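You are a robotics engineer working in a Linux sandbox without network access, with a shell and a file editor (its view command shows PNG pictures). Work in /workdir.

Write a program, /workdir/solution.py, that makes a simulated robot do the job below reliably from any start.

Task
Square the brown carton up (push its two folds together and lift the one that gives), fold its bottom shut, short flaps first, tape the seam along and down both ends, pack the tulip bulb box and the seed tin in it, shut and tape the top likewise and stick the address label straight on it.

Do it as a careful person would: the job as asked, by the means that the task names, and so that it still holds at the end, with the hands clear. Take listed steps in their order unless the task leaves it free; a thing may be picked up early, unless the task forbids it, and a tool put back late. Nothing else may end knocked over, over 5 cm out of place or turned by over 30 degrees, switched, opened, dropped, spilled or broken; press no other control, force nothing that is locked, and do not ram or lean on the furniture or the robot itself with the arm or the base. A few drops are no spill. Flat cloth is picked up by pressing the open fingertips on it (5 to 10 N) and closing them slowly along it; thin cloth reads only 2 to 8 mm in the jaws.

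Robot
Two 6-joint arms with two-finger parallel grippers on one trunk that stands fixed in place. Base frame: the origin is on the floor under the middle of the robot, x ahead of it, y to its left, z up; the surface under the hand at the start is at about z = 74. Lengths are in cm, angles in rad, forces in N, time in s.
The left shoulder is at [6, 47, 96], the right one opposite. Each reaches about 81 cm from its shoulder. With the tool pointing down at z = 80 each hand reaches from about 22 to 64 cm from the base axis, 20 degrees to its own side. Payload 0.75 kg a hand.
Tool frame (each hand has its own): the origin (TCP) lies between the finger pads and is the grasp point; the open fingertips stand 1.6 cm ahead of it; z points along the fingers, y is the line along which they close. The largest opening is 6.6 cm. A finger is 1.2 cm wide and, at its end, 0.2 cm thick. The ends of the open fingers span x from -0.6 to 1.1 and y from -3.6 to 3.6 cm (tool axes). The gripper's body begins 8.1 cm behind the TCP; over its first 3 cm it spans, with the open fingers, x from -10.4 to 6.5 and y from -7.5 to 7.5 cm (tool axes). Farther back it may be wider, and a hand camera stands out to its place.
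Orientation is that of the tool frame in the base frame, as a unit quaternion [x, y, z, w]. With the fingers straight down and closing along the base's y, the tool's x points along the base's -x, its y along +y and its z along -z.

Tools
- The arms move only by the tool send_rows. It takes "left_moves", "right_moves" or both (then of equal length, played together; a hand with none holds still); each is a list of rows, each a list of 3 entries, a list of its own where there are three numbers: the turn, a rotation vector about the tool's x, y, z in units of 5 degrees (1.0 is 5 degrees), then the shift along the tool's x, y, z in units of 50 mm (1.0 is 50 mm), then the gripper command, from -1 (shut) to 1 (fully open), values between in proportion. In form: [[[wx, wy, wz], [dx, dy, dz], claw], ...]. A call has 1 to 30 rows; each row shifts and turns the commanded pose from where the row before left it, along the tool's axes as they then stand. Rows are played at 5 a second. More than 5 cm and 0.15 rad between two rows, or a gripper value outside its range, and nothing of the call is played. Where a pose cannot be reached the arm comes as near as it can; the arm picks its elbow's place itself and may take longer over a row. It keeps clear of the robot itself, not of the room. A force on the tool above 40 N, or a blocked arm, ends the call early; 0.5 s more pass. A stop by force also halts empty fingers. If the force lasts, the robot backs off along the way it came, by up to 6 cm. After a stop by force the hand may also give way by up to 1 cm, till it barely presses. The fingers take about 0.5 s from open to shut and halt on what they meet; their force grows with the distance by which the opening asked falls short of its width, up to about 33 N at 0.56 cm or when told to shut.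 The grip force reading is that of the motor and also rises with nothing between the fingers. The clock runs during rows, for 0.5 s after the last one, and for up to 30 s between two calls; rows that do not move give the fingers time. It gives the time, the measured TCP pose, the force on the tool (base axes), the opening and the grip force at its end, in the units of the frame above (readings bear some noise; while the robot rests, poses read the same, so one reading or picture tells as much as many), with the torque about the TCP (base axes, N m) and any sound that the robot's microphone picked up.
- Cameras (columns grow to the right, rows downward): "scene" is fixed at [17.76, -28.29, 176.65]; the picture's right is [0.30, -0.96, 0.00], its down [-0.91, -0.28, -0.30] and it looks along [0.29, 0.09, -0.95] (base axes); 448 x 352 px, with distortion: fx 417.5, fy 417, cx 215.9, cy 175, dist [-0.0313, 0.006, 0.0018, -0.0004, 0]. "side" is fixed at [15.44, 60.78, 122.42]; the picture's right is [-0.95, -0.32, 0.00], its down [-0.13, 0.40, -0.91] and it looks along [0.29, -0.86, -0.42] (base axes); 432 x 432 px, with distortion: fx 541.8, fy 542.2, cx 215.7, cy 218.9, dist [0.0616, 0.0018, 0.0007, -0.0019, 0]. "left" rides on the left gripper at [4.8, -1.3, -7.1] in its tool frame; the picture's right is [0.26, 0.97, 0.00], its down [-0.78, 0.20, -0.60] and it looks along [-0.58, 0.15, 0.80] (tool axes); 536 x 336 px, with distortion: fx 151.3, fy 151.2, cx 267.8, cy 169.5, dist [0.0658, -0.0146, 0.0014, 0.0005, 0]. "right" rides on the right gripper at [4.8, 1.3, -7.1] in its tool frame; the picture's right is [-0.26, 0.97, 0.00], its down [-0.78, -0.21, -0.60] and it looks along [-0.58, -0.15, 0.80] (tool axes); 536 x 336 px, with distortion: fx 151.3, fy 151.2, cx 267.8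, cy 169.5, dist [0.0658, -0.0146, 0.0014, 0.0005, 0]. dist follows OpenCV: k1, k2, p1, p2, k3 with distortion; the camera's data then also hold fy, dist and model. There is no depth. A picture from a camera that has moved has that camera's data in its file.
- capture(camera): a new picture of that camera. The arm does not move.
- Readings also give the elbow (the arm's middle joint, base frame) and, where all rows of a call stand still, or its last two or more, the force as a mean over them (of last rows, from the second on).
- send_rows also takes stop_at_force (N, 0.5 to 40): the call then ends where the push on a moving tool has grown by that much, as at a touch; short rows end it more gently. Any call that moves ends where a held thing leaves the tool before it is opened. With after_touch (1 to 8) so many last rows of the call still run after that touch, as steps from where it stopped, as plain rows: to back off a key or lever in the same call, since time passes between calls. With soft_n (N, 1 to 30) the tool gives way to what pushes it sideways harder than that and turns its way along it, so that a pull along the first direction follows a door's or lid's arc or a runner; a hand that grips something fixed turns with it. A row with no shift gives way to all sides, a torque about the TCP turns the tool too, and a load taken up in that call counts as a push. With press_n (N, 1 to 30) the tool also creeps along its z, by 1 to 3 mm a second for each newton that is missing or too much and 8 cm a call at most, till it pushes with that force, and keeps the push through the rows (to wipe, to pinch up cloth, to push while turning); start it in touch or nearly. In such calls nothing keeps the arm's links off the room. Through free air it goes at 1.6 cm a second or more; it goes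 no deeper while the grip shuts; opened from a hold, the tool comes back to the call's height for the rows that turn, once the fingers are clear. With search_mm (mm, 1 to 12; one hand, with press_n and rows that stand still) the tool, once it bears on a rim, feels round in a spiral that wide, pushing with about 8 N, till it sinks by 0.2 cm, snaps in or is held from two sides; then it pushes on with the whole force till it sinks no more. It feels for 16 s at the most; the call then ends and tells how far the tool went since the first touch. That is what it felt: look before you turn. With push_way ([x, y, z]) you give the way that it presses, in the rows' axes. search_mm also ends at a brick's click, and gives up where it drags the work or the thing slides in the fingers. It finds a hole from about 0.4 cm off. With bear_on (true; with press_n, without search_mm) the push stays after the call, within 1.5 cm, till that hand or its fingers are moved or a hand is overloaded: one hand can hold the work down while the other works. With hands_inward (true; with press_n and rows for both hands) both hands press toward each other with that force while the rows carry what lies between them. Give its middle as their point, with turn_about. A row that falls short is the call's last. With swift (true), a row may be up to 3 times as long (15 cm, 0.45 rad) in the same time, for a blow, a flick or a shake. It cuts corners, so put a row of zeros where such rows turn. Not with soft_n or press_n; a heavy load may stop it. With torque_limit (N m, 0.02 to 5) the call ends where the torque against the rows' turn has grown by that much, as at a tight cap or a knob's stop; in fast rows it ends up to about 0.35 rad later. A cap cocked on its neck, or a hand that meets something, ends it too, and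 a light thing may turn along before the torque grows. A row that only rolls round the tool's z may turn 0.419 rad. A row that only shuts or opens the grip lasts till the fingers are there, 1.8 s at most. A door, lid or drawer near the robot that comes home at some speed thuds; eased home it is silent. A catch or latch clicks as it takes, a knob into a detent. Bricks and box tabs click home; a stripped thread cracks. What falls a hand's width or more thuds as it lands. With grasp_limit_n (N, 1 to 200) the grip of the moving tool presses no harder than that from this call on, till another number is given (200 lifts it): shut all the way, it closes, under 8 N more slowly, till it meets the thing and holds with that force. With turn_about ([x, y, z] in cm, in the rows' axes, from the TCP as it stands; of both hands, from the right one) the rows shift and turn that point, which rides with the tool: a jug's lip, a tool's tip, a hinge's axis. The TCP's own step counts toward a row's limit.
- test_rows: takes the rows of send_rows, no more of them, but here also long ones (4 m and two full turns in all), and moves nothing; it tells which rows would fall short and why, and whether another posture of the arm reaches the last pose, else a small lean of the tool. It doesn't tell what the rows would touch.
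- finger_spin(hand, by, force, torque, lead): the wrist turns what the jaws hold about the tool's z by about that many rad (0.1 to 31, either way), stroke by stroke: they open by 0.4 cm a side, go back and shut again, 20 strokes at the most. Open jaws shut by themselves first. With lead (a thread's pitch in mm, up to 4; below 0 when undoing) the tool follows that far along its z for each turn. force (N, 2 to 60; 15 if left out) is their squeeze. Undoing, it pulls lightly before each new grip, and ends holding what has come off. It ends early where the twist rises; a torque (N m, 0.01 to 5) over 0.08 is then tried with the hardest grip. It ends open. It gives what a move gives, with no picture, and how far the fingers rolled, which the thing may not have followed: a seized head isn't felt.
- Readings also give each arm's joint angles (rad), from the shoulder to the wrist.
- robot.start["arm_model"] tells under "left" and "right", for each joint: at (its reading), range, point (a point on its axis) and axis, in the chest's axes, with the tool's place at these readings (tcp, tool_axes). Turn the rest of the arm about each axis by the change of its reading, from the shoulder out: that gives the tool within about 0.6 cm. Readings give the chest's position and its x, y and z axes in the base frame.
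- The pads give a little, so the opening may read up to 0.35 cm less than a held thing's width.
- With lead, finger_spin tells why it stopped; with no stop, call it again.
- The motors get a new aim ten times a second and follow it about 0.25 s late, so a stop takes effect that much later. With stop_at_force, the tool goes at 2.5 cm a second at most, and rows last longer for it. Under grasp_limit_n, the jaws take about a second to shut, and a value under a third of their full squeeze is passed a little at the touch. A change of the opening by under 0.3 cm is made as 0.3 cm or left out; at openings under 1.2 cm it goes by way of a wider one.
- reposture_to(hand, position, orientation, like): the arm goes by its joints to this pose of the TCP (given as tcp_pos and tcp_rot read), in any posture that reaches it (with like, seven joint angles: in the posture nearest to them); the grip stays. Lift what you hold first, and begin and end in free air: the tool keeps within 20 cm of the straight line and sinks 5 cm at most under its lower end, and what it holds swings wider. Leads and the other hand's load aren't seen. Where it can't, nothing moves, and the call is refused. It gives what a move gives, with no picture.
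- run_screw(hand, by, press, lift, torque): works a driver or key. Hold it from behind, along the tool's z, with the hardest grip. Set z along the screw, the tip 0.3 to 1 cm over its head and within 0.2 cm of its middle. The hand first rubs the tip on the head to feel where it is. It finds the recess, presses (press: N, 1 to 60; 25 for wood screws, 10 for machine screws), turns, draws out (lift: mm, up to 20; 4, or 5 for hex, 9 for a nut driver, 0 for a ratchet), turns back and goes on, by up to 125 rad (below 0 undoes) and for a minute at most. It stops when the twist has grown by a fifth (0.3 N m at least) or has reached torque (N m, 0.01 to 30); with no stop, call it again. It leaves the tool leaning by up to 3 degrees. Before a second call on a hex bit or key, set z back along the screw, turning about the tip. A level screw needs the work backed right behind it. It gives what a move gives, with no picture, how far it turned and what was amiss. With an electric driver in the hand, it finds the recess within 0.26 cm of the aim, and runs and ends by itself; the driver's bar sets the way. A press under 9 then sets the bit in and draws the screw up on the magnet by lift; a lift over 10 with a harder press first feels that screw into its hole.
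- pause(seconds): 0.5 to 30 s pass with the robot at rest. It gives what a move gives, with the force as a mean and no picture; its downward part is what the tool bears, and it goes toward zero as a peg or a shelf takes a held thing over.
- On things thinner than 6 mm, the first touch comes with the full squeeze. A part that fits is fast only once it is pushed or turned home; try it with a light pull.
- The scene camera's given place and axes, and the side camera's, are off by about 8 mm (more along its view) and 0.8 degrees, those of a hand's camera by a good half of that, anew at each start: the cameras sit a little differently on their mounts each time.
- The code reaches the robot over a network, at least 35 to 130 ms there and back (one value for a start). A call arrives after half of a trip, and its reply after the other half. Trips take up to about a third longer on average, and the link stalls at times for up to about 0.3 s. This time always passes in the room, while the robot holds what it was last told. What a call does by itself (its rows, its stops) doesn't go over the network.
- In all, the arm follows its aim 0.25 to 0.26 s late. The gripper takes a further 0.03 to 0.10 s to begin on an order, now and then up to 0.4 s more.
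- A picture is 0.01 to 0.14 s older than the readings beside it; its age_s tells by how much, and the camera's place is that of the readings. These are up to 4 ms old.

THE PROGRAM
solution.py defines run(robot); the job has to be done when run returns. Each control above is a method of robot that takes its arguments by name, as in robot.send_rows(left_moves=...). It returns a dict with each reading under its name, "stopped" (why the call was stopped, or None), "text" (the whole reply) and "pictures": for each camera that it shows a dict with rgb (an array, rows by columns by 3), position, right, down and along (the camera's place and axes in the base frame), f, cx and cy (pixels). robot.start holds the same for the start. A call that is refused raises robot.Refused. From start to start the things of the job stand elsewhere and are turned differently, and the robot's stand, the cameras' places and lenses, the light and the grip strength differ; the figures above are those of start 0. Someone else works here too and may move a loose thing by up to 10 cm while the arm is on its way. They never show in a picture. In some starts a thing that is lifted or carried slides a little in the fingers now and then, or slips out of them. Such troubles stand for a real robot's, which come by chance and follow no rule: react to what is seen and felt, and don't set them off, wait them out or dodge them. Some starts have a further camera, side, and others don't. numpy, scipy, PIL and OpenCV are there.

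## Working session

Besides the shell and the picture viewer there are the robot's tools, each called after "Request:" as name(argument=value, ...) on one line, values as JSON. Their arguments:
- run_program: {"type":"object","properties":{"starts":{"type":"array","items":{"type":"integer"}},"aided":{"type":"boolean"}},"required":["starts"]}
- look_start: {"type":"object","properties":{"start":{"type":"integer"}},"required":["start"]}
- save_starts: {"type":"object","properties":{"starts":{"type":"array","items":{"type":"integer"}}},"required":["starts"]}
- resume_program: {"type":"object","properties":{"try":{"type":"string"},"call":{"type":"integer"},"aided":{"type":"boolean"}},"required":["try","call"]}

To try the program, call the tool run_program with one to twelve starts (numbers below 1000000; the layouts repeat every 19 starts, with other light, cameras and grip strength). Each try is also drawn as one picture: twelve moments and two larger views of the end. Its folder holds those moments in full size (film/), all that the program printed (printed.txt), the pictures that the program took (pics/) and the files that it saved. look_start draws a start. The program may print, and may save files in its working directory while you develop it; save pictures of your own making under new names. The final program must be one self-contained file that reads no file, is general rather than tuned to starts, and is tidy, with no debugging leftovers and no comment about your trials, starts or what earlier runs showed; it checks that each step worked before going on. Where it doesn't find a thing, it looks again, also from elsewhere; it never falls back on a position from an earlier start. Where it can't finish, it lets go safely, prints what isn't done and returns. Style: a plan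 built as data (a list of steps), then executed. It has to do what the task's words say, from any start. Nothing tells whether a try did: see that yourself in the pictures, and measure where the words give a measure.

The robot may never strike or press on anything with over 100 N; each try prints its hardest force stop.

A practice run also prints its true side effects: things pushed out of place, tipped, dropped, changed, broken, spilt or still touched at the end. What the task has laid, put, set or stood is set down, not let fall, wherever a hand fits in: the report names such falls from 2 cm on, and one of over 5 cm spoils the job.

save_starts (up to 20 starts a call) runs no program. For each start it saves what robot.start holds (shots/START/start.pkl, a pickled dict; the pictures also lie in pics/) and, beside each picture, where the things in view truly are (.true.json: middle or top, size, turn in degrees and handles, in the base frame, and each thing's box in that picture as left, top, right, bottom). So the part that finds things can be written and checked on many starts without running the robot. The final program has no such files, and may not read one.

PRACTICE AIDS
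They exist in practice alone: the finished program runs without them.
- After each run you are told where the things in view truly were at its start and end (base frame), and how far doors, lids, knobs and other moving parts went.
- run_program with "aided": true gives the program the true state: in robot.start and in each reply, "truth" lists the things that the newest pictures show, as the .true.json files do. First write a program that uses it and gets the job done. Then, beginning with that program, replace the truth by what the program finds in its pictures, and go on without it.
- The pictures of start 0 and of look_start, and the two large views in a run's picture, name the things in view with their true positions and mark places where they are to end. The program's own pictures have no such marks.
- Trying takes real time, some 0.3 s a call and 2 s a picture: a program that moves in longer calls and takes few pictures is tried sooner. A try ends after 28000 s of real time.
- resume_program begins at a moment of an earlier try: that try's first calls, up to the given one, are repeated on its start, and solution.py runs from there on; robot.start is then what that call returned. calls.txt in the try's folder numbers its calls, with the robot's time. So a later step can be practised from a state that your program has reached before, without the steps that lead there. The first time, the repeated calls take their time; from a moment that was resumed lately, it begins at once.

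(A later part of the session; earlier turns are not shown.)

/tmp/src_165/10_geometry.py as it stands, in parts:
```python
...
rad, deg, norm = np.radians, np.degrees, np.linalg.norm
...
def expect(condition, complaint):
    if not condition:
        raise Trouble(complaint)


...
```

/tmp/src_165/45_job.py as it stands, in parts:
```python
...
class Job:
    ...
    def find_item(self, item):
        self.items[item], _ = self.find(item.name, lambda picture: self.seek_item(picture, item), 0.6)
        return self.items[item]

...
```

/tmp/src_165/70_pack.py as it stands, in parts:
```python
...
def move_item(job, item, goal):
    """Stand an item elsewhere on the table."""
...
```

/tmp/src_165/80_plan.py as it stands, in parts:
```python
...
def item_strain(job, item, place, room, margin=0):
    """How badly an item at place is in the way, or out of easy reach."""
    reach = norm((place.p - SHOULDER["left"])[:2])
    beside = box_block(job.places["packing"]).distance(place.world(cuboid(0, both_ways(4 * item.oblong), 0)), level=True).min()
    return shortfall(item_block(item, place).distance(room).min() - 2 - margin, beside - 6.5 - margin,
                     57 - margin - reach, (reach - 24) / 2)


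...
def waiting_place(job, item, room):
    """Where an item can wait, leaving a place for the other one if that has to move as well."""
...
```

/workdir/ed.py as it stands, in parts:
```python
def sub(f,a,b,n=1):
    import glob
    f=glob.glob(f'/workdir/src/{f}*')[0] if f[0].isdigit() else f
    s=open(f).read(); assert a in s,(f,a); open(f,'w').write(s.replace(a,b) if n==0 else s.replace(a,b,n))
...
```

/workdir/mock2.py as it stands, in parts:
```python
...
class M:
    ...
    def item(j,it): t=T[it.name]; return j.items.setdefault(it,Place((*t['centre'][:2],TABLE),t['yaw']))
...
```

View /workdir/runs/165_start394/film.png

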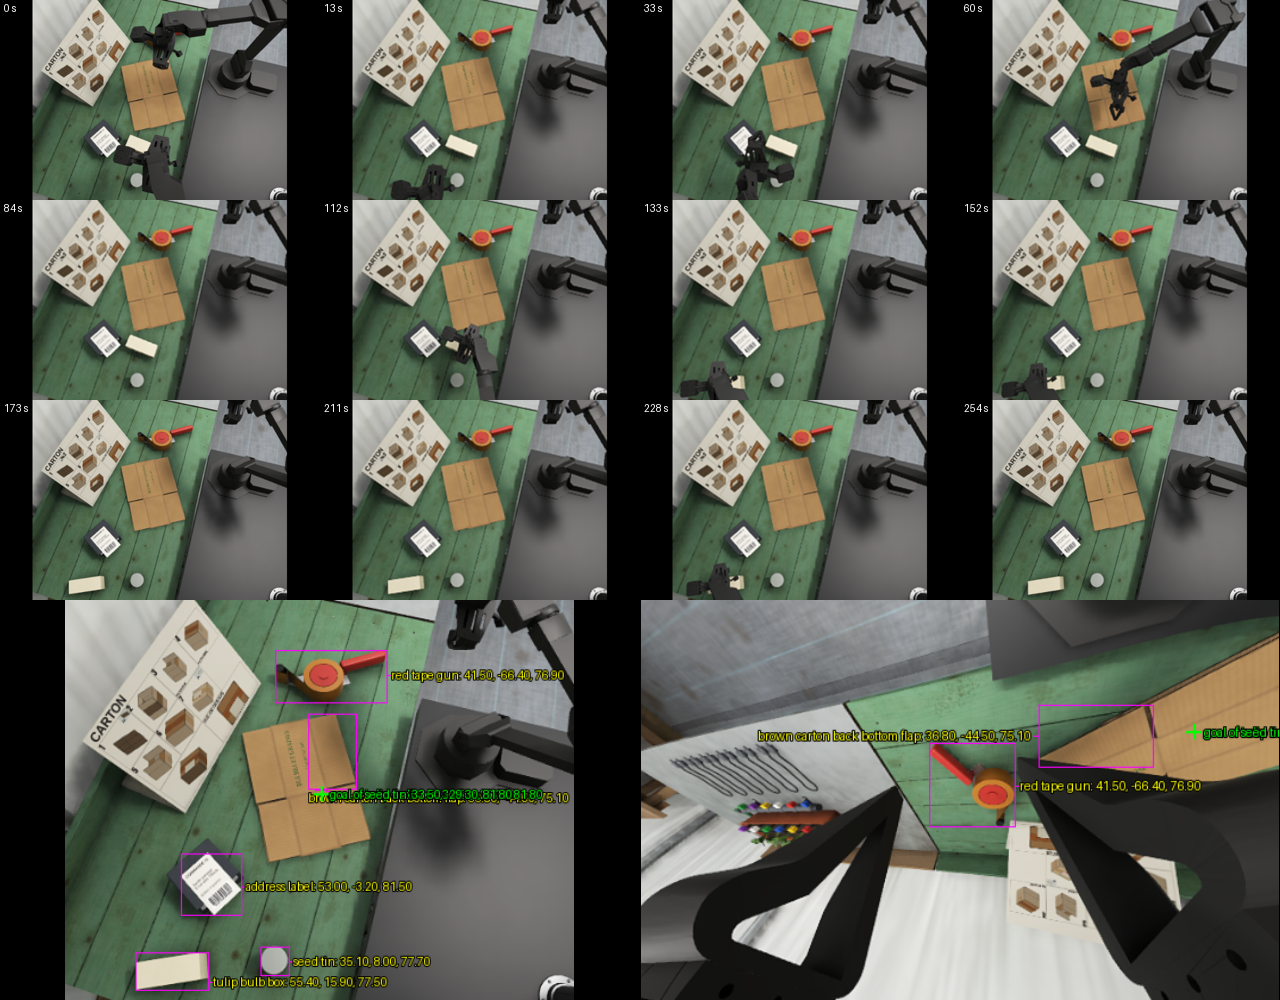

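```bash
cd /workdir; sed -n 1,150p src/85_steps.py; cat src/80_plan.py | sed -n 1,150p
```

```text
# ---------------------------------------------------------------- the steps and their checks

def calibrate(job):
    job.rig.park()
    views = job.eyes.survey("left") + job.eyes.survey("right")
    expect(len(views) > 5, "the hand cameras did not make out the table")
    misfit = job.eyes.calibrate(views)
    job.trace("misfit", misfit)
    for hand in HANDS:
        expect(sum(view[0] == hand and m < 60 for view, m in zip(views, misfit)) > 3, f"the {hand} views disagree")


def take_stock(job):
    job.find_label()
    job.find_table()
    job.find_gun()
    job.find_lying_carton()
    for item in (TULIPS, TIN):
        job.find_item(item)
    job.places = {"gun": job.gun, "flat": lying_place(job),
                  "bottom": standing_place(job, ON_FLAPS, standing_needs(ON_FLAPS), 67.5, 12),
                  "packing": standing_place(job, ON_BOTTOM, standing_needs(ON_BOTTOM)[:1], 59, 24),
                  "top": standing_place(job, ON_BOTTOM, standing_needs(ON_BOTTOM), 66.5, 12)}
    job.trace("places")


def clear_way(job, item):
    room = working_room(job)
    if item_strain(job, item, job.find_item(item), room) > 0.1:
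        move_item(job, item, waiting_place(job, item, room))
        expect(item_strain(job, item, job.find_item(item), room) < 1, f"the {item.name} is still in the way")


def place_carton(job):
    def off():
        return max(norm(job.flat.at(s) - goal.at(s)) for s in (0, FLAT))

    def good():
        return off() < 1.5 or off() < 4 and lying_strain(job, job.flat) < lying_strain(job, goal) + 1 + 2 * job.attempt

    goal = job.places["flat"]
    job.find_lying_carton()
    if not good():
        slide_carton(job, goal)
        job.find_lying_carton()
        expect(good(), "the flat carton did not come along")


def open_carton(job):
    job.find_lying_carton()
    if job.angle < 12:
        place_carton(job)
        crack_carton(job, 24 + 3 * min(job.attempt, 3), (0.32, 0.38, 0.26, 0.45)[job.attempt % 4])
        job.find_lying_carton()
    expect(job.angle >= 12, "the fold did not give")


def square_carton(job):
    job.find_lying_carton()
    overbend_carton(job, best_shift(job, job.flat, lying_needs()[-1], pinch_needs(85))[1])
    job.find_lying_carton()
    expect(84 - 4 * job.attempt < job.angle < 105, "the carton is not square")


def raise_carton(job):
    if not job.box or job.seek_box(job.eyes.look(), job.box, OPEN)[-1] < 0.6:
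        job.find_lying_carton()
        stand_carton(job, job.places["bottom"], *pinch_ways(job)[job.attempt])
    job.find_box(job.box, OPEN)


def bring_carton(job, stage, within=2):
    """Shift the carton till it stands at its place for a stage, or nearly."""
    goal = job.places[stage]
    for attempt in range(5):
        job.find_box(job.box, job.flaps)
        (along, aside, _), turned = job.box.local(goal.p), abs(goal.yaw - job.box.yaw)
        if max(np.hypot(along, aside), turned / 3) < within + max(attempt - 2, 0):
            return
        expect(attempt < 4, "the carton did not come along")
        cramped = job.clearance(hand_points(squeezing((job.box, 0, 2))["left"]), job.box) < -0.3
        upright = job.flaps not in (AJAR, SHUT)  # the near flap
        if upright and (stage == "bottom" or cramped):
            tow_carton(job, goal)
        elif upright and max(abs(along), turned / 3) < min(abs(aside), 3):
            tow_carton(job, job.box.moved(t=aside))
        else:
            shift_carton(job, goal)


def fold_short_flaps(job, stage):
    job.flaps = OPEN
    bring_carton(job, stage, 3)
    yaw = job.box.yaw
    crease_short_flaps(job)
    job.rig.park()
    job.find_box(job.box, CREASED)
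    expect(abs(job.box.yaw - yaw) < 20, "the carton gave way")


def fold_first_long_flap(job, stage):
    bring_carton(job, stage, 3.5)
    if job.flaps == AJAR:
        catch_far_flap(job)
    else:
        pin_short_flaps(job)
        job.trace("box")
        fold_far_flap(job)
    job.trace("box")


def fold_second_long_flap(job):
    holding, job.holding, job.flaps = job.holding, None, AJAR
    if not holding:
        job.rig.park("right")
        box, _, match = job.seek_box(job.eyes.look(), job.box, HALF_SHUT)
        job.trace("az", job.box.local(box.p), box.yaw - job.box.yaw, match)
        job.box = box if match > 0.6 else job.box
    if holding != across_seam:
        fold_near_flap(job, 0 if holding else 6)
        job.trace("box")
        hand_over_flaps(job)
        job.rig.park("right")
    job.find_box(job.box, SHUT, lookouts=())
    job.holding = across_seam


def fetch_gun(job):
    job.find_box(job.box, SHUT, lookouts=())
    job.find_gun()
    free_gun(job)
    take_gun(job)


def tape_seam(job):
    rig, strip = job.rig, Strip(job)
    strip.start()
    strip.run_along()
    strip.finish()
    rig.move(left=[shifted(rig.left.target, by) for by in (3 * Z, job.box.way(-10, 8, 14))], push={"left": 0 * Z})
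    job.holding = None
    rig.park("left")


def put_gun_back(job):
    if not job.held:
        job.find_box(job.box, SHUT)
        job.find_gun()


# ---------------------------------------------------------------- finding room for each stage

HAND_BODY = np.vstack([cuboid((-1.3, 1.3), np.linspace(-7.5, 7.5, 5), (-9.8, -7.5)),
                       cuboid((-10.6, -6), (-2.3, 0, 2.3), (-14, -10)),
                       cuboid(6.5, (-2, 2), -8.3), cuboid(5.3, (-2, 2), -7.2),
                       cuboid((-2.5, 2.5), (-3, 3), (-22, -18, -14))])


def hand_points(poses, width=6.6):
    fingers = [cuboid(both_ways(0.6 + 0.28 * back), both_ways(width / 2 + 0.2 + 0.33 * back), FINGERTIP - back)
               for back in (0, 3, 6)]
    return np.vstack([np.vstack([HAND_BODY, *fingers]) @ pose.R.T + pose.p for pose in poses])


def sheet(s, t, z):
    """Points all over a level rectangle with these ends."""
    return cuboid(*[np.linspace(*ends, int(abs(ends[1] - ends[0]) / 3.5) + 2) for ends in (s, t)], z)


def shortfall(*margins):
    return sum(min(margin, 0) ** 2 for margin in margins)


class Need:
    """What a stage needs, in the carton's frame: free room, table underfoot, and hands in reach."""

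    def __init__(self, room, feet=None, width=6.6, taping=False, **poses):
        self.room = np.vstack([room, *[hand_points(path, width) for path in poses.values()]])
        self.feet, self.taping, self.poses = feet, taping, poses

    def strain(self, job, place):
        points = place.world(self.room) + Z
        points = points[points[:, 2] < TABLE + 16]
        gaps = vec(*[block.distance(points).min(initial=9) for block in job.fixtures(not self.taping)])
        margins = [*2 * (gaps - 1.5), *5 * (gaps - 0.9)]
        for hand, path in self.poses.items():
            path = [place.pose(pose) for pose in path]
            reach = [stretch(hand, pose) for pose in path]
            joints = vec(PARK[hand], *[q - job.rig.arms[hand].offset for pose in path for q in postures(hand, pose)])
            margins += [58.5 - max(reach), 5 * (60 - max(reach)), (min(reach) - 20) / 2,
                        15 * (np.abs(joints[:, 4]).min() - 0.25), 30 * (JOINT_HIGH[1] - 0.07 - joints[:, 1].max())]
        if self.feet is not None:
            margins.append(job.inland(place.world(self.feet)).min() / 2)
        return shortfall(*margins)


@cache
def lying_needs():
    """For sliding the flat carton, for cracking it, for raising its walls, and for leaning them over."""
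    across = both_ways(HIGH + FLAP - 1)
    feet, body = cuboid((0, 2 * LONG), both_ways(HIGH + 4), 0), sheet((1, FLAT - 1), across, 0.5)
    leaning = np.vstack([sheet((-z, 2 * LONG), both_ways(HIGH + FLAP + 0.5), z) for z in (0, 4, 7.5, 11)])
    stops = [behind_left_fold(ORIGIN, s, 0, angle) for s, angle in product((-3, 0), (0, 100))]
    return (Need(body),
            Need(body, feet, 0, left=[at_left_fold(ORIGIN, s, 0) for s in (1, -2)],
                 right=[at_right_fold(ORIGIN, 1, z) for z in (0, 10)]),
            Need(body, left=stops, right=[shifted(astride_fold(ORIGIN, 15, 0), 2.2 * X)]),
            Need(leaning, feet, left=stops, right=[astride_fold(ORIGIN, 135)]))


@cache
def pinch_needs(angle):
    """For each direction from which the right hand can pinch the near flap, the most level first."""
    top = top_wall(ORIGIN, angle)
    return {way: Need(top.p, right=to_near_flap(top, *way)[1:]) for way in product((13, 18, 23), (0, -15, -30))}


def pinch_ways(job):
    """The directions for pinching the near flap and standing the carton up, the best first."""
    needs, top = pinch_needs(job.angle), top_wall(job.flat, job.angle)

    def dislike(way):
        leeway = job.rig.right.posture(to_near_flap(top, *way) + standing_up(top, job.places["bottom"], *way))[0]
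        return needs[way].strain(job, job.flat) + way[0] / 10 + abs(way[1]) / 50 + shortfall(20 * (leeway - 0.1))

    return sorted(needs, key=dislike)


@cache
def standing_needs(level):
    """With the upper creases at level: for setting the carton down, for folding its flaps, and for taping them."""
    low, turned, slack = TABLE - level, *((0, 2) if level == ON_FLAPS else (180, 1))
    body = sheet(both_ways(LONG + slack), both_ways(WIDE + slack), (low + 2, low + 5))
    feet = cuboid(both_ways(LONG + 2 * slack - 4), both_ways(WIDE + 2 * slack - 4), 0)
    left, right = ([at_ends(ORIGIN.moved(z=-HIGH - 1.3 * cos(turned)), way * turned, 3, turned / 10, 15 * way)[hand]
                    for way in (1, -1)]
                   for hand in HANDS)
    stages = (-15, 3, -5), (-15, -5, 0), (13, -4.5, -90), (17, -3, -42)
    gun = np.vstack([GUN_BODY, cuboid((22, 24.7), 2, (-3, 0, 3))])
    return (Need(body, feet, left=left, right=right + [ORIGIN.tool(0, WIDE, 5, 90, 87, -90)] * (level == ON_FLAPS)),
            Need(Z, left=[at_short_flap(ORIGIN, -1, 100, -25, 25), at_far_flap(ORIGIN, 90), across_seam(ORIGIN)]),
            Need(np.vstack([gun @ pose.R.T + pose.p for pose in (gun_over(ORIGIN, *stage) for stage in stages)]), taping=True,
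                 right=[with_gun(held_pose(*HELD), ORIGIN, *stage) for stage in stages]))


def standing_place(job, level, needs, distance, slew):
    """A free place at about that distance from the left shoulder, with the seam pointing to it within slew."""
    rated = []
    for az, farther, yaw in product(range(-76, -51), (-6, -4.5, -3, -2, -1, 0, 1, 2), range(-slew, 13, 4)):
        place = Place((*(SHOULDER["left"] + (distance + farther) * heading(az))[:2], level), az + yaw)
        dislike = ((az + 61) / 10) ** 2 + (farther / (1.5 if farther > 0 else 4)) ** 2 + (1.2 * yaw / slew) ** 2
        rated.append((sum(need.strain(job, place) for need in needs) + dislike, place))
    return min(rated, key=lambda r: r[0])[1]


def best_shift(job, flat, leaning, pinches):
    """The strain and the shift of the best place, right of flat, to lean the walls over and pinch the flap."""
    return min((leaning.strain(job, flat.moved(shift)) + shift / 15
                + min(need.strain(job, flat.moved(shift)) + (pitch - 13) / 10 for (pitch, _), need in pinches.items()), shift)
               for shift in (0, 4, 8, 12))


def opening_strain(job, flat):
    """How ill suited a place is for opening the carton; the right arm pushes hard only on a line near its shoulder."""
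    _, cracking, raising, _ = lying_needs()
    return (cracking.strain(job, flat) + raising.strain(job, flat)
            + shortfall((18 - abs(flat.yaw + 88)) / 4, (40 + flat.local(SHOULDER["right"])[1]) / 3))


def lying_strain(job, flat):
    return opening_strain(job, flat) + best_shift(job, flat, lying_needs()[-1], pinch_needs(85))[0]


def lying_place(job):
    """Where to square the carton: where it lies, unless there is too little room or reach there."""
    start, sliding = job.flat, lying_needs()[0]

    def effort(place):
        return norm(place.at(FLAT / 2) - start.at(FLAT / 2)) / 10 + abs(place.yaw - start.yaw) / 8 + (place is not start)

    places = [start] + [Place((x, y, TABLE), start.yaw + yaw) for x, y, yaw in
                        product(range(26, 51, 2), range(-18, 7, 2), range(-24, 25, 6))]
    places.sort(key=lambda place: effort(place) + opening_strain(job, place))
    return min(places[:60], key=lambda place: effort(place) + lying_strain(job, place)
               + sum(sliding.strain(job, start.toward(place, share)) for share in (0.3, 0.6)))


def label_grips(job):
    """Azimuths and pitches of the left fingers at the label, each with the room that it needs and its drawback."""
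    grips = []
    for az, pitch in product((-20, -30, -10, -40), (12, 20, 28, 34)):
        way = to_label(job.label, az, pitch)
        room = hand_points(way[1:6], 3.3)
        grips.append((az, pitch, room, ((az + 15) / 15) ** 2 + (pitch - 12) / 8 + shortfall(
            2 * (STAND.distance(room).min() - 0.7), 20 * (job.rig.left.posture(way + to_carton(job.box, az)[:2])[0] - 0.1))))
    return grips
```

```bash
cd /workdir && sed -n 150,230p src/80_plan.py; grep -n "def move_item" -B2 -A32 src/70_pack.py; grep -n "def inland" -A10 src/45_job.py; grep -n "def find_item" -A22 src/45_job.py
```

```text
def label_strain(job, box, az, pitch, room, drawback):
    return (drawback + shortfall(2 * (box_block(box).distance(room).min() - 1.7))
            + Need(Z, left=to_carton(ORIGIN, az)[2:]).strain(job, box))


def labelling_place(job):
    """Where the shut carton leaves the left hand room at the feeder; it slides only lengthwise, on an arc."""
    ends = at_ends(ORIGIN.moved(z=1.3 - HIGH), 180, 3, 18)
    sliding = Need(sheet(both_ways(LONG), both_ways(WIDE), -5), cuboid(both_ways(LONG - 3), both_ways(WIDE - 3), 0),
                   left=[ends["left"]], right=[ends["right"]])
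    box, grips = job.box, label_grips(job)

    def cost(place):
        return (min(label_strain(job, place, *grip) for grip in grips)
                + (place is not box) * (1 + norm(place.p - box.p) / 10 + sliding.strain(job, place)))

    def stiffness(place):
        return shortfall(*[20 * (job.rig.arms[hand].posture(way)[0] - 0.08) for hand, way in shifting_ways(box, place).items()])

    places = [box.moved(yaw=by / 2).moved(way, yaw=by / 2) for way, by in product(range(3, 20, 2), range(-40, 11, 10))]
    return min([box] + sorted(places, key=cost)[:12], key=lambda place: cost(place) + (place is not box) * stiffness(place))


def working_room(job):
    """Points that the carton and the hands will sweep in the stages still to come before packing."""
    points = [job.places["bottom"].world(need.room) for need in standing_needs(ON_FLAPS)]
    points += [job.places["packing"].world(standing_needs(ON_BOTTOM)[0].room)]
    sliding, cracking, raising, leaning = lying_needs()
    flat = job.places["flat"]
    shift = best_shift(job, flat, leaning, pinch_needs(85))[1]
    points += [job.flat.toward(flat, share).world(sliding.room) for share in (0, 0.5)]
    points += [flat.world(cracking.room), flat.world(raising.room), flat.moved(shift).world(leaning.room)]
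    points = np.vstack(points)
    return points[points[:, 2] < TABLE + 11]


def item_strain(job, item, place, room, margin=0):
    """How badly an item at place is in the way, or out of easy reach."""
    reach = norm((place.p - SHOULDER["left"])[:2])
    beside = box_block(job.places["packing"]).distance(place.world(cuboid(0, both_ways(4 * item.oblong), 0)), level=True).min()
    return shortfall(item_block(item, place).distance(room).min() - 2 - margin, beside - 6.5 - margin,
                     57 - margin - reach, (reach - 24) / 2)


def footprint(item, place):
    return place.world(sheet(both_ways(item.length / 2), both_ways(item.width / 2), 1))


def crowding(points, blocks):
    return shortfall(*[2 * (block.distance(points, level=True).min() - 3) for block in blocks])


def waiting_places(job, item, room, blocks):
    """The best free places on the table for an item, each with its cost."""
    start, rated = job.items[item], []
    for x, y, yaw in product(range(20, 60, 2), range(0, 44, 2), range(-90, 90, 30) if item.oblong else [0]):
        place = Place((x, y, TABLE), start.yaw * item.oblong + yaw)
        points = footprint(item, place)
        footing = job.inland(points).min() - 2
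        if footing > -1:
            rated.append((item_strain(job, item, place, room, 1) + item_strain(job, item, place, room, 4) / 20
                          + norm(place.p - start.p) / 20 + abs(yaw) / 120 + shortfall(2 * footing)
                          + crowding(points, blocks), place))
    return sorted(rated, key=lambda r: r[0])[:60]


def waiting_place(job, item, room):
    """Where an item can wait, leaving a place for the other one if that has to move as well."""
    other = TIN if item == TULIPS else TULIPS
    ours = waiting_places(job, item, room, [*job.fixtures(), item_block(other, job.items[other])])
    moves = not job.box and item_strain(job, other, job.items[other], room) > 0.1
    theirs = [(cost, footprint(other, place))
              for cost, place in waiting_places(job, other, room, job.fixtures())] if moves else []
    return min(ours, key=lambda r: r[0] + min(
        (cost + crowding(points, [item_block(item, r[1])]) for cost, points in theirs), default=0))[1]
170-
171-
172:def move_item(job, item, goal):
173-    """Stand an item elsewhere on the table."""
174-    def ways(place):
175-        for lean, start, turned in product((0, 12, 22, 32, 42), grasps(item, place), (0, 180)):
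176-            if lean == 0 or abs(wrap(start.yaw - azimuth(place.p - SHOULDER["left"]))) < 90:
177-                end = Place(goal.p, start.yaw + wrap(goal.yaw - start.yaw, 180) * item.oblong + turned)
178-                yield [over_item(item, at, up, lean=lean) for at, up in (
179-                    (start, 8), (start, -0.2), (start, 9.5), (start.toward(end, 0.5), 10),
180-                    (end, 9.5), (end, 6), (end, 1.5), (end, -0.2))]
181-
182-    carry(job, item, ways)
183-    job.items[item] = goal
184-
185-
186-def pack(job, item):
187-    """Stand an item in the carton, with the hand turned so that its rail passes between the flaps."""
188-    box, floor = job.box, -2 * HIGH + 1.5 * CARD
189-    spot, turned, tilt, lean = item.stowage
190-
191-    def ways(place):
192-        for start, yaw in product(grasps(item, place), (turned, -turned)):
193-            t = 8.6 * sin(lean) * sin(yaw)
194-            inside = [over_item(item, box.moved(s, t, floor, yaw), *stage, lean) for s, *stage in (
195-                (-3.5, 19.5, 12 + lean / 2), (min(spot - 0.7, -2), 9, 7), (spot, 3.2, tilt), (spot, 0, tilt))]
196-            yield [over_item(item, start, *stage, lean) for stage in ((8, 0), (-0.2, 0), (8, 2), (19.5, 12))] + inside
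197-
198-    carry(job, item, ways)
199-    job.items[item] = box.moved(spot, 0, floor, turned)
85:    def inland(self, points):
86-        """How far within the table's outline points lie."""
87-        return -(points[..., :2] @ self.table[:, :2].T + self.table[:, 2]).max(-1)
88-
89-    def at_box(self, points):
90-        return box_block(self.box).distance(points, level=True) < 2 if self.box else False
91-
92-    def find_label(self):
93-        self.label, _ = self.find("label", lambda picture: locate(
94-            [picture], label_shape, search(picture, feeder_shape(), LABEL_LEVEL, ALL_ROUND, self.at_box)), 0.55)
95-
137:    def find_item(self, item):
138-        self.items[item], _ = self.find(item.name, lambda picture: self.seek_item(picture, item), 0.6)
139-        return self.items[item]
140-
141-    def confirm_item(self, item):
142-        """Make sure, from the left hand just over it, that an item is still where it was seen."""
143-        picture, place = self.eyes.look("left"), self.items[item]
144-        seen, _, match = locate([picture], lambda: item_shape(item), place)
145-        self.report(item.name, seen, (), match, picture)
146-        if match < 0.65 or norm(seen.p - place.p) > 0.9 or item.oblong and abs(seen.yaw - place.yaw) > 8:
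147-            raise Trouble(f"the {item.name} has been moved")
148-
149-    def cover(self, shade, place, *halves):
150-        """How much of a level rectangle shows a shade, and how much does not."""
151-        picture, points = self.eyes.look(), place.world(cuboid(*[np.arange(-half, half, CELL) for half in halves], 0))
152-        shown = picture.sample(picture.shades[shade], points[None]) > 0.5
153-        self.trace("floor", shown.sum() * CELL**2, (~shown).sum() * CELL**2)
154-        return shown.sum() * CELL**2, (~shown).sum() * CELL**2
155-
156-    def find_lying_carton(self):
157-        """From above, raised walls can look like a shifted carton; so they are also seen from the left."""
158-        angles, aside = ((2,), []) if self.angle < 8 else ((2, 15, 23, 33, 48, 68, 87, 105), [self.look_out("left")])
159-
```

```bash
cd /workdir && cat > p_.py <<'E'
from ed import *
sub('85',"""        move_item(job, item, waiting_place(job, item, room))
        expect(item_strain(job, item, job.find_item(item), room) < 1, f"the {item.name} is still in the way")
""","""        goal = waiting_place(job, item, room)
        move_item(job, item, goal)
        place = job.find_item(item)
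        expect(norm(place.p - goal.p) < 2.5 or item_strain(job, item, place, room) < 1, f"the {item.name} is still in the way")
""")
E
python3 p_.py; ls shots | wc -l; ls shots | sort -n | tr '\n' ' '; sed -n 1,85p src/45_job.py; sed -n 1,200p mock2.py | cut -c1-170
```

```text
39
0 1 2 3 4 5 6 7 8 9 10 11 12 13 14 15 16 17 18 200 201 202 203 204 205 206 207 208 209 210 211 212 213 214 215 216 217 218 219 

# ---------------------------------------------------------------- finding the things

LOOKOUT = {"left": tip(vec(24, 14, 108), aim(-25, 78)), "right": tip(vec(26, -38, 108), aim(0, 78))}
ALL_ROUND = range(-180, 180, 10)
# Angles of an end's flaps (near, far, left and right), and by how much they vary.
OPEN, CREASED, STRAINED = (0, 0, 0, 0), (0, 0, 53, 53), (0, 12, 80, 80)
AJAR, HALF_SHUT, SHUT = (5, 50, 85, 85), (0, 90, 90, 90), (90, 90, 90, 90)
FLAP_PLAY = {OPEN: (0.7, 1, 3, 3), CREASED: (0.7, 1, 3, 3), STRAINED: (0.7, 15, 3, 3),
             AJAR: (20, 60, 3, 3), HALF_SHUT: (6, 1, 3, 3), SHUT: (0.1, 0.1, 0.1, 0.1)}
GUN_RESTS = (0, 0), (175, 0), (90, -7), (-90, 48), (-90, 27), (-90, -20), (0, 20), (180, 20)  # its roll and dip
HELD = 34, 0, 0.2, 0.5, 0, 0  # how the gun mostly hangs in the pinch


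def held_pose(angle, along, across, up, roll, yaw):
    """The gun in the tool's frame, swung by angle from the fingers' line."""
    R = turn(Y, angle - 90) @ rot(rad(vec(roll, 0, yaw)))
    return Pose(R @ vec(along, across, up), R)


class Job:
    """The robot and what is known of the things on its table."""

    def __init__(self, robot):
        self.rig = Rig(robot)
        self.eyes = Eyes(self.rig)
        self.attempt = 0  # of the step at hand
        self.table = self.leaflet = self.label = self.gun = None
        self.flat, self.angle = None, 0  # the lying carton's left fold, and how far it is raised
        self.box, self.flaps = None, OPEN  # the middle of the standing carton's upper creases, and the flaps there
        self.shear = 0  # how far it is out of square
        self.gun_tilt, self.gun_roll = None, 0  # the roll is 90 where the gun has fallen on edge, 180 on its other side
        self.held, self.slant = None, 0  # the gun in the right hand, and its angle to the fingers
        self.holding = None  # how the left hand holds the flaps down
        self.items, self.filled = {}, 0  # where the items are, and how much of the carton's floor they cover
        self.places = {}  # where the carton is to be for each stage, and where the gun belongs
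        self.label_skew = 0  # of the fingers that hold the label

    def look_out(self, hand):
        """A picture from a hand that is raised over the table."""
        self.rig.arms[hand].grip = 1
        self.rig.fly(**{hand: LOOKOUT[hand]})
        self.rig.stay(hand, rows=2)
        picture = self.eyes.look(hand)
        self.rig.park(hand)
        return picture

    def find(self, name, seek, needed, lookouts=HANDS):
        for hand in (None, *lookouts):
            picture = self.look_out(hand) if hand else self.eyes.look()
            place, extras, match = seek(picture)
            self.report(name, place, extras, match, picture)
            if match >= needed:
                return place, extras
        raise Trouble(f"the {name} is not to be seen")

    def fixtures(self, with_gun=True):
        return [STAND, MOUNT, *self.leaflet, *feeder_blocks(self.label), *(gun_blocks(self.gun) if with_gun else ())]

    def clearance(self, points, aim_at=None):
        """The gap between points and all things but the one that is aimed at."""
        blocks = self.fixtures(aim_at is not self.gun)
        blocks += [item_block(item, place) for item, place in self.items.items() if item is not aim_at]
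        above = 20 if self.holding else FLAP * (self.flaps != SHUT)
        blocks += [box_block(self.box, above)] if self.box not in (None, aim_at) else []
        return min(block.distance(points).min() for block in blocks)

    def find_table(self):
        """The table's outline, and the leaflet that leans at its back."""
        picture, grid = self.eyes.look(), floor_grid()
        wood = morph(morph(is_green(picture.sample(picture.log, grid)), cv2.MORPH_CLOSE, 3), cv2.MORPH_OPEN, 7)
        if wood.sum() * CELL**2 < 1500:
            raise Trouble("the table is not to be seen")
        self.table = ConvexHull(grid[wood, :2]).equations
        pale = (picture.sample(picture.shades["pale"], grid) > 0) & (self.inland(grid) > 0)
        for block in feeder_blocks(self.label):
            pale &= block.distance(grid, level=True) > 5
        sheet, self.leaflet = largest(morph(pale, cv2.MORPH_CLOSE, 3)), []
        if sheet.sum() * CELL**2 > 130:
            middle, (s, t), yaw = cv2.minAreaRect(grid[sheet, :2].astype(np.float32))
            self.leaflet = [Block(Place(vec(*middle, TABLE) + 0.5 * z * X, yaw), both_ways(s / 2), both_ways(t / 2), (0, z + 4))
                            for z in (0, 4, 8, 12)]

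    def inland(self, points):
import sys,pickle,json,numpy as np,os,io,contextlib,traceback,glob,time
os.environ['MOCK']='1'
ns={'__name__':'sol'}; exec(compile(open('solution.py').read(),'solution.py','exec'),ns); globals().update({k:v for k,v in ns.items() if not k.startswith('__')})
from scipy.spatial import cKDTree
def blk(x,y,z): return np.stack(np.meshgrid(*[np.linspace(a,b,int((b-a)/1.5)+2) for a,b in (x,y,z)]),-1).reshape(-1,3)
BODY=np.vstack([blk((-1.3,1.3),(-7.5,7.5),(-9.8,-7.5)),blk((-10.6,-2),(-2.3,2.3),(-14,-10)),blk((2,5.3),(-2,2),(-9.3,-7.2)),blk((6.4,6.5),(-2,2),(-8.4,-8.3)),blk((-2.5,2.
def cloud(h,q,w):
    P,J=chain(h,q); f=np.array([[x*(0.6+0.28*min(d,7)),y*(w/2+k*(0.2+0.33*min(d,6))),1.6-d] for d in range(10) for x in (-1,0,1) for y in (-1,1) for k in (0,1)])
    arm=[p+d for p in np.linspace(J[2][0],J[4][0],12) for d in 2.5*np.vstack([np.eye(3),-np.eye(3)])]
    return np.vstack([np.vstack([BODY,f])@P.R.T+P.p,arm])
def where(): return [f.name+':'+str(f.lineno) for f in traceback.extract_stack() if f.filename=='solution.py' and f.lineno>L0 and f.lineno<L1][-1:]
src=open('solution.py').read().split('\n'); L0=[i for i,l in enumerate(src) if 'squaring the carton' in l][0]; L1=[i for i,l in enumerate(src) if 'development harness' in
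class M:
    class Refused(Exception): pass
    job=None; step=0
    def __init__(s,a):
        s.start=pickle.load(open(f'shots/{a}/start.pkl','rb')); T={}
        for f in sorted(glob.glob(f'shots/{a}/pics/*.true.json')): T.update({t['name']:t for t in json.load(open(f))['things']})
        s.load(s.start,T); s.n=0; s.near={}; s.m=9; s.rows=0; s.T=T
    def load(s,last,truth,sent=None):
        s.l=dict(last); s.l.pop('pictures',0); s.l.pop('truth',0); s.l.update(stopped=None,text='',right_finger_force=float(os.environ.get('G',32))); s.truth=list(truth.v
        s.q={h:np.delete(s.l[h+'_joint angles'],2)*JOINT_SIGN[h] for h in HANDS}; s.p=sent or {h:forward(h,s.q[h]) for h in HANDS}
    def warn(s,what,d):
        w=where(); k=f"{s.step}.{w[0].split(':')[0] if w else ''} {what}"; s.near[k]=round(min(float(d),s.near.get(k,9)),2 if 'room' in what else 1)
    def send_rows(s,**k):
        for i in range(max(len(k.get(h+'_moves',[])) for h in HANDS)):
          C={}
          for h in HANDS:
            for w,d,g in k.get(h+'_moves',[])[i:i+1]:
                assert norm(d)<=1.0001 and norm(w)*rad(5)<=0.1501 and abs(g)<=1,(w,d,g)
                p,R=s.p[h]; s.p[h]=Pose(p+R@np.array(d)*5,R@rot(np.array(w)*rad(5))); q=inverse(h,s.p[h],s.q[h]); s.rows+=1
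                if np.abs(q-s.q[h]).max()>0.45: s.warn(h[0]+' jump room',-np.abs(q-s.q[h]).max())
                s.q[h]=q
                if room(q)<0.02: s.warn(h[0]+' room'+str(np.argmin(np.r_[np.minimum(q-JOINT_LOW,JOINT_HIGH-q),abs(q[4])-0.1])),room(q))
                s.l[h+'_gripper_width']=min(max(3.3*(g+1),s.floor(h)),4.4 if 'pin_short' in str(where()) or 'spread' in str(where()) else 9)
                j=s.job
                if j and j.label and j.gun and j.leaflet is not None:
                    C[h]=c=cloud(h,s.q[h],s.l[h+'_gripper_width']); c[:,2]+=max(0,74-c[:,2].min()); B={'stand':[STAND],'mount':[MOUNT],'leaflet':j.leaflet}; w=(where() or
                    if h=='right' and j.rig.right.lever.any(): g=np.vstack([drum(12.4,2.5,(-2.5,2.5),5.5),drum(23.45,-3.27,(-2.6,2.6),1.25)]); c=np.vstack([c,(g@j.held.R.
                    if w!='take_label': B['feeder']=feeder_blocks(j.label)
                    else: B['feeder']=feeder_blocks(j.label)[:1]; B['box']=[Block(j.box,both_ways(LONG+0.2),both_ways(WIDE+0.2),(-11,0.3))]
                    if w not in('take_gun','return_gun','drag_gun') and j.held is None: B['gun']=gun_blocks(j.gun)
                    if w!='carry': B.update({it.name[:3]:[item_block(it,p)] for it,p in j.items.items() if p.p[2]==TABLE})
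                    for n,bs in B.items():
                        d=min([b.distance(c).min() for b in bs]+[9])
                        if d<(0.7 if w!='take_label' or n!='feeder' else -0.2):
                            s.warn(h[0]+' '+n,d)
                            if os.environ.get('D'): i=np.argmin(np.min([b.distance(c) for b in bs],0)); print(s.step,h,n,round(d,1),c[i].round(1),((c[i]-s.p[h].p)@s.p[h].
            s.l[h+'_joint angles']=list(np.insert(s.q[h]*JOINT_SIGN[h],2,0))
          if norm(s.p['left'].p-s.p['right'].p)<30:
            A,B=[C[h] if h in C else cloud(h,s.q[h],s.l[h+'_gripper_width']) for h in HANDS]; d=cKDTree(A).query(B,distance_upper_bound=3)[0].min()
            if d<1.0: s.warn('hands',d)
        for h in HANDS: s.l[h+'_joint angles']=list(np.insert(s.q[h]*JOINT_SIGN[h],2,0))
        s.n+=1; return dict(s.l,text=('heard: rip'+', snap'*any(f.name=='finish' and 'rips +=' in f.line for f in traceback.extract_stack())) if 'roll' in (where() or [''
    def floor(s,h):
        w=[f.name for f in traceback.extract_stack()]; return 5.3 if 'carry' in w else 2.2 if h=='right' and ('take_gun' in w or 'tape_seam' in w or 'return_gun' in w) el
    def reposture_to(s,hand,position,orientation,like):
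        s.p[hand]=Pose(np.array(position),Rotation.from_quat(orientation).as_matrix()); s.q[hand]=np.delete(like,2)*JOINT_SIGN[hand]; return s.send_rows()
    def capture(s,camera): return {'pictures':s.start['pictures'],'truth':s.truth}
    def pause(s,seconds): return dict(s.l)
if not os.environ.get('FF'): ns['STIFFNESS']=STIFFNESS*1e3; ns['SAG']=0*SAG; ns['FRICTION']=0*FRICTION
def ideal(m):
    T=m.T; J=ns['Job']
    def lying(j):
        if j.flat is None:
            n='brown carton left wall' if 'brown carton left wall' in T else 'brown carton back wall'; t=T[n]; yaw=azimuth(vec(*t['axis']))+90
            j.flat=Place(vec(*t['centre'][:2],TABLE)-(7.68 if 'left' in n else 26)*heading(yaw),wrap(yaw)); j.angle=2
    def item(j,it): t=T[it.name]; return j.items.setdefault(it,Place((*t['centre'][:2],TABLE),t['yaw']))
    def label(j): l=T['address label']; j.label=Place(l['centre'],l['yaw']+90)
    G=json.load(open('guns.json'))
    def gun(j): g=G[str(A)]; j.gun=Place((*g[:2],GUN_LEVEL),g[2])
    J.find_lying_carton=lying; J.find_item=item; J.find_label=label; J.find_gun=gun; J.confirm_item=lambda j,it:0; J.find_gun_in_hand=lambda j:0
    def box(j,near,*a,**k): j.box=near; j.flaps=a[0]; return 0
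    J.find_box=box; ns['PLAN'][0]=ns['PLAN'][0]._replace(action=lambda j:j.rig.park())
    if os.path.exists('mock_extra.py'): exec(open('mock_extra.py').read(),{**globals(),'J':J})
for A in sys.argv[1:]:
    m=M(A); ideal(m); o=io.StringIO(); t0=time.time()
    try:
        with contextlib.redirect_stdout(o): ns['run'](m)
        print(A,'calls',m.n,'rows',m.rows,f'{time.time()-t0:.0f}s',m.near,*[l for l in o.getvalue().split('\n') if l.startswith(('Trouble','GAVE'))or os.environ.get('P') 
    except Exception as e:
        print(A,o.getvalue()[-300:]); print(''.join(traceback.format_exception(e)[2:])[-900:])
    if os.environ.get('V'): print(o.getvalue())
```

Request:
save_starts(starts=[394,1007,1008,1009,1010,1011,1012,1013,1014,1015,1016,1017,1018,1019,1020,1021,1022,1023,1024,1025])

```text
shots/394: start.pkl, pics/000_scene.true.json, pics/000_right.true.json, pics/000_left.true.json, pics/000_side.true.json
shots/1007: start.pkl, pics/000_scene.true.json, pics/000_right.true.json, pics/000_left.true.json, pics/000_side.true.json
shots/1008: start.pkl, pics/000_scene.true.json, pics/000_right.true.json, pics/000_left.true.json, pics/000_side.true.json
shots/1009: start.pkl, pics/000_scene.true.json, pics/000_right.true.json, pics/000_left.true.json, pics/000_side.true.json
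shots/1010: start.pkl, pics/000_scene.true.json, pics/000_right.true.json, pics/000_left.true.json, pics/000_side.true.json
shots/1011: start.pkl, pics/000_scene.true.json, pics/000_right.true.json, pics/000_left.true.json, pics/000_side.true.json
shots/1012: start.pkl, pics/000_scene.true.json, pics/000_right.true.json, pics/000_left.true.json, pics/000_side.true.json
shots/1013: start.pkl, pics/000_scene.true.json, pics/000_right.true.json, pics/000_left.true.json, pics/000_side.true.json
shots/1014: start.pkl, pics/000_scene.true.json, pics/000_right.true.json, pics/000_left.true.json, pics/000_side.true.json
shots/1015: start.pkl, pics/000_scene.true.json, pics/000_right.true.json, pics/000_left.true.json, pics/000_side.true.json
shots/1016: start.pkl, pics/000_scene.true.json, pics/000_right.true.json, pics/000_left.true.json, pics/000_side.true.json
shots/1017: start.pkl, pics/000_scene.true.json, pics/000_right.true.json, pics/000_left.true.json, pics/000_side.true.json
shots/1018: start.pkl, pics/000_scene.true.json, pics/000_right.true.json, pics/000_left.true.json, pics/000_side.true.json
shots/1019: start.pkl, pics/000_scene.true.json, pics/000_right.true.json, pics/000_left.true.json, pics/000_side.true.json
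shots/1020: start.pkl, pics/000_scene.true.json, pics/000_right.true.json, pics/000_left.true.json, pics/000_side.true.json
shots/1021: start.pkl, pics/000_scene.true.json, pics/000_right.true.json, pics/000_left.true.json, pics/000_side.true.json
shots/1022: start.pkl, pics/000_scene.true.json, pics/000_right.true.json, pics/000_left.true.json, pics/000_side.true.json
shots/1023: start.pkl, pics/000_scene.true.json, pics/000_right.true.json, pics/000_left.true.json, pics/000_side.true.json
shots/1024: start.pkl, pics/000_scene.true.json, pics/000_right.true.json, pics/000_left.true.json, pics/000_side.true.json
shots/1025: start.pkl, pics/000_scene.true.json, pics/000_right.true.json, pics/000_left.true.json, pics/000_side.true.json
```

```bash
cd /workdir; cat mock_extra.py | cut -c1-200; head -c 400 guns.json
```

```text
def _ba(j,shade,place,*h):
    return 30,sum(it.length*it.width for it,p in j.items.items() if p.p[2]!=TABLE)
J.cover=_ba
J.find=lambda j,name,*a:(j.box.moved(t=3.4),0)
def _fb(j,near,flaps,lookouts=(),o=J.find_box):
    o(j,near,flaps)
    if os.environ.get('OFF') and not hasattr(j,'_o'): j._o=1; j.box=j.box.moved(*eval(os.environ['OFF']))
    return 0
J.find_box=_fb
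J.seek_box=lambda j,picture,near,flaps:(near,(),1)
def _cover(j,shade,place,*h,o=J.cover): return (12,0) if h==(2,1.4) else o(j,shade,place,*h)
J.cover=_cover
{"0": [40.0, -61.4, -7.0], "1": [40.0, -63.4, 10.0], "2": [29.8, -53.1, -2], "3": [34.5, -53.9, 17], "4": [39.4, -52.2, 25], "5": [33.7, -59.8, 11.0], "6": [28.4, -55.6, -5.0], "7": [28.3, -53.4, 31], "8": [27.3, -56.6, 0], "9": [39.1, -54.9, 4], "10": [34.3, -51.2, 10], "11": [30.0, -68.4, 10.0], "12": [34.5, -60.4, 18], "13": [29.1, -63.6, 13], "14": [34.0, -70.8, 38], "15": [34.2, -48.0, -8], "
```

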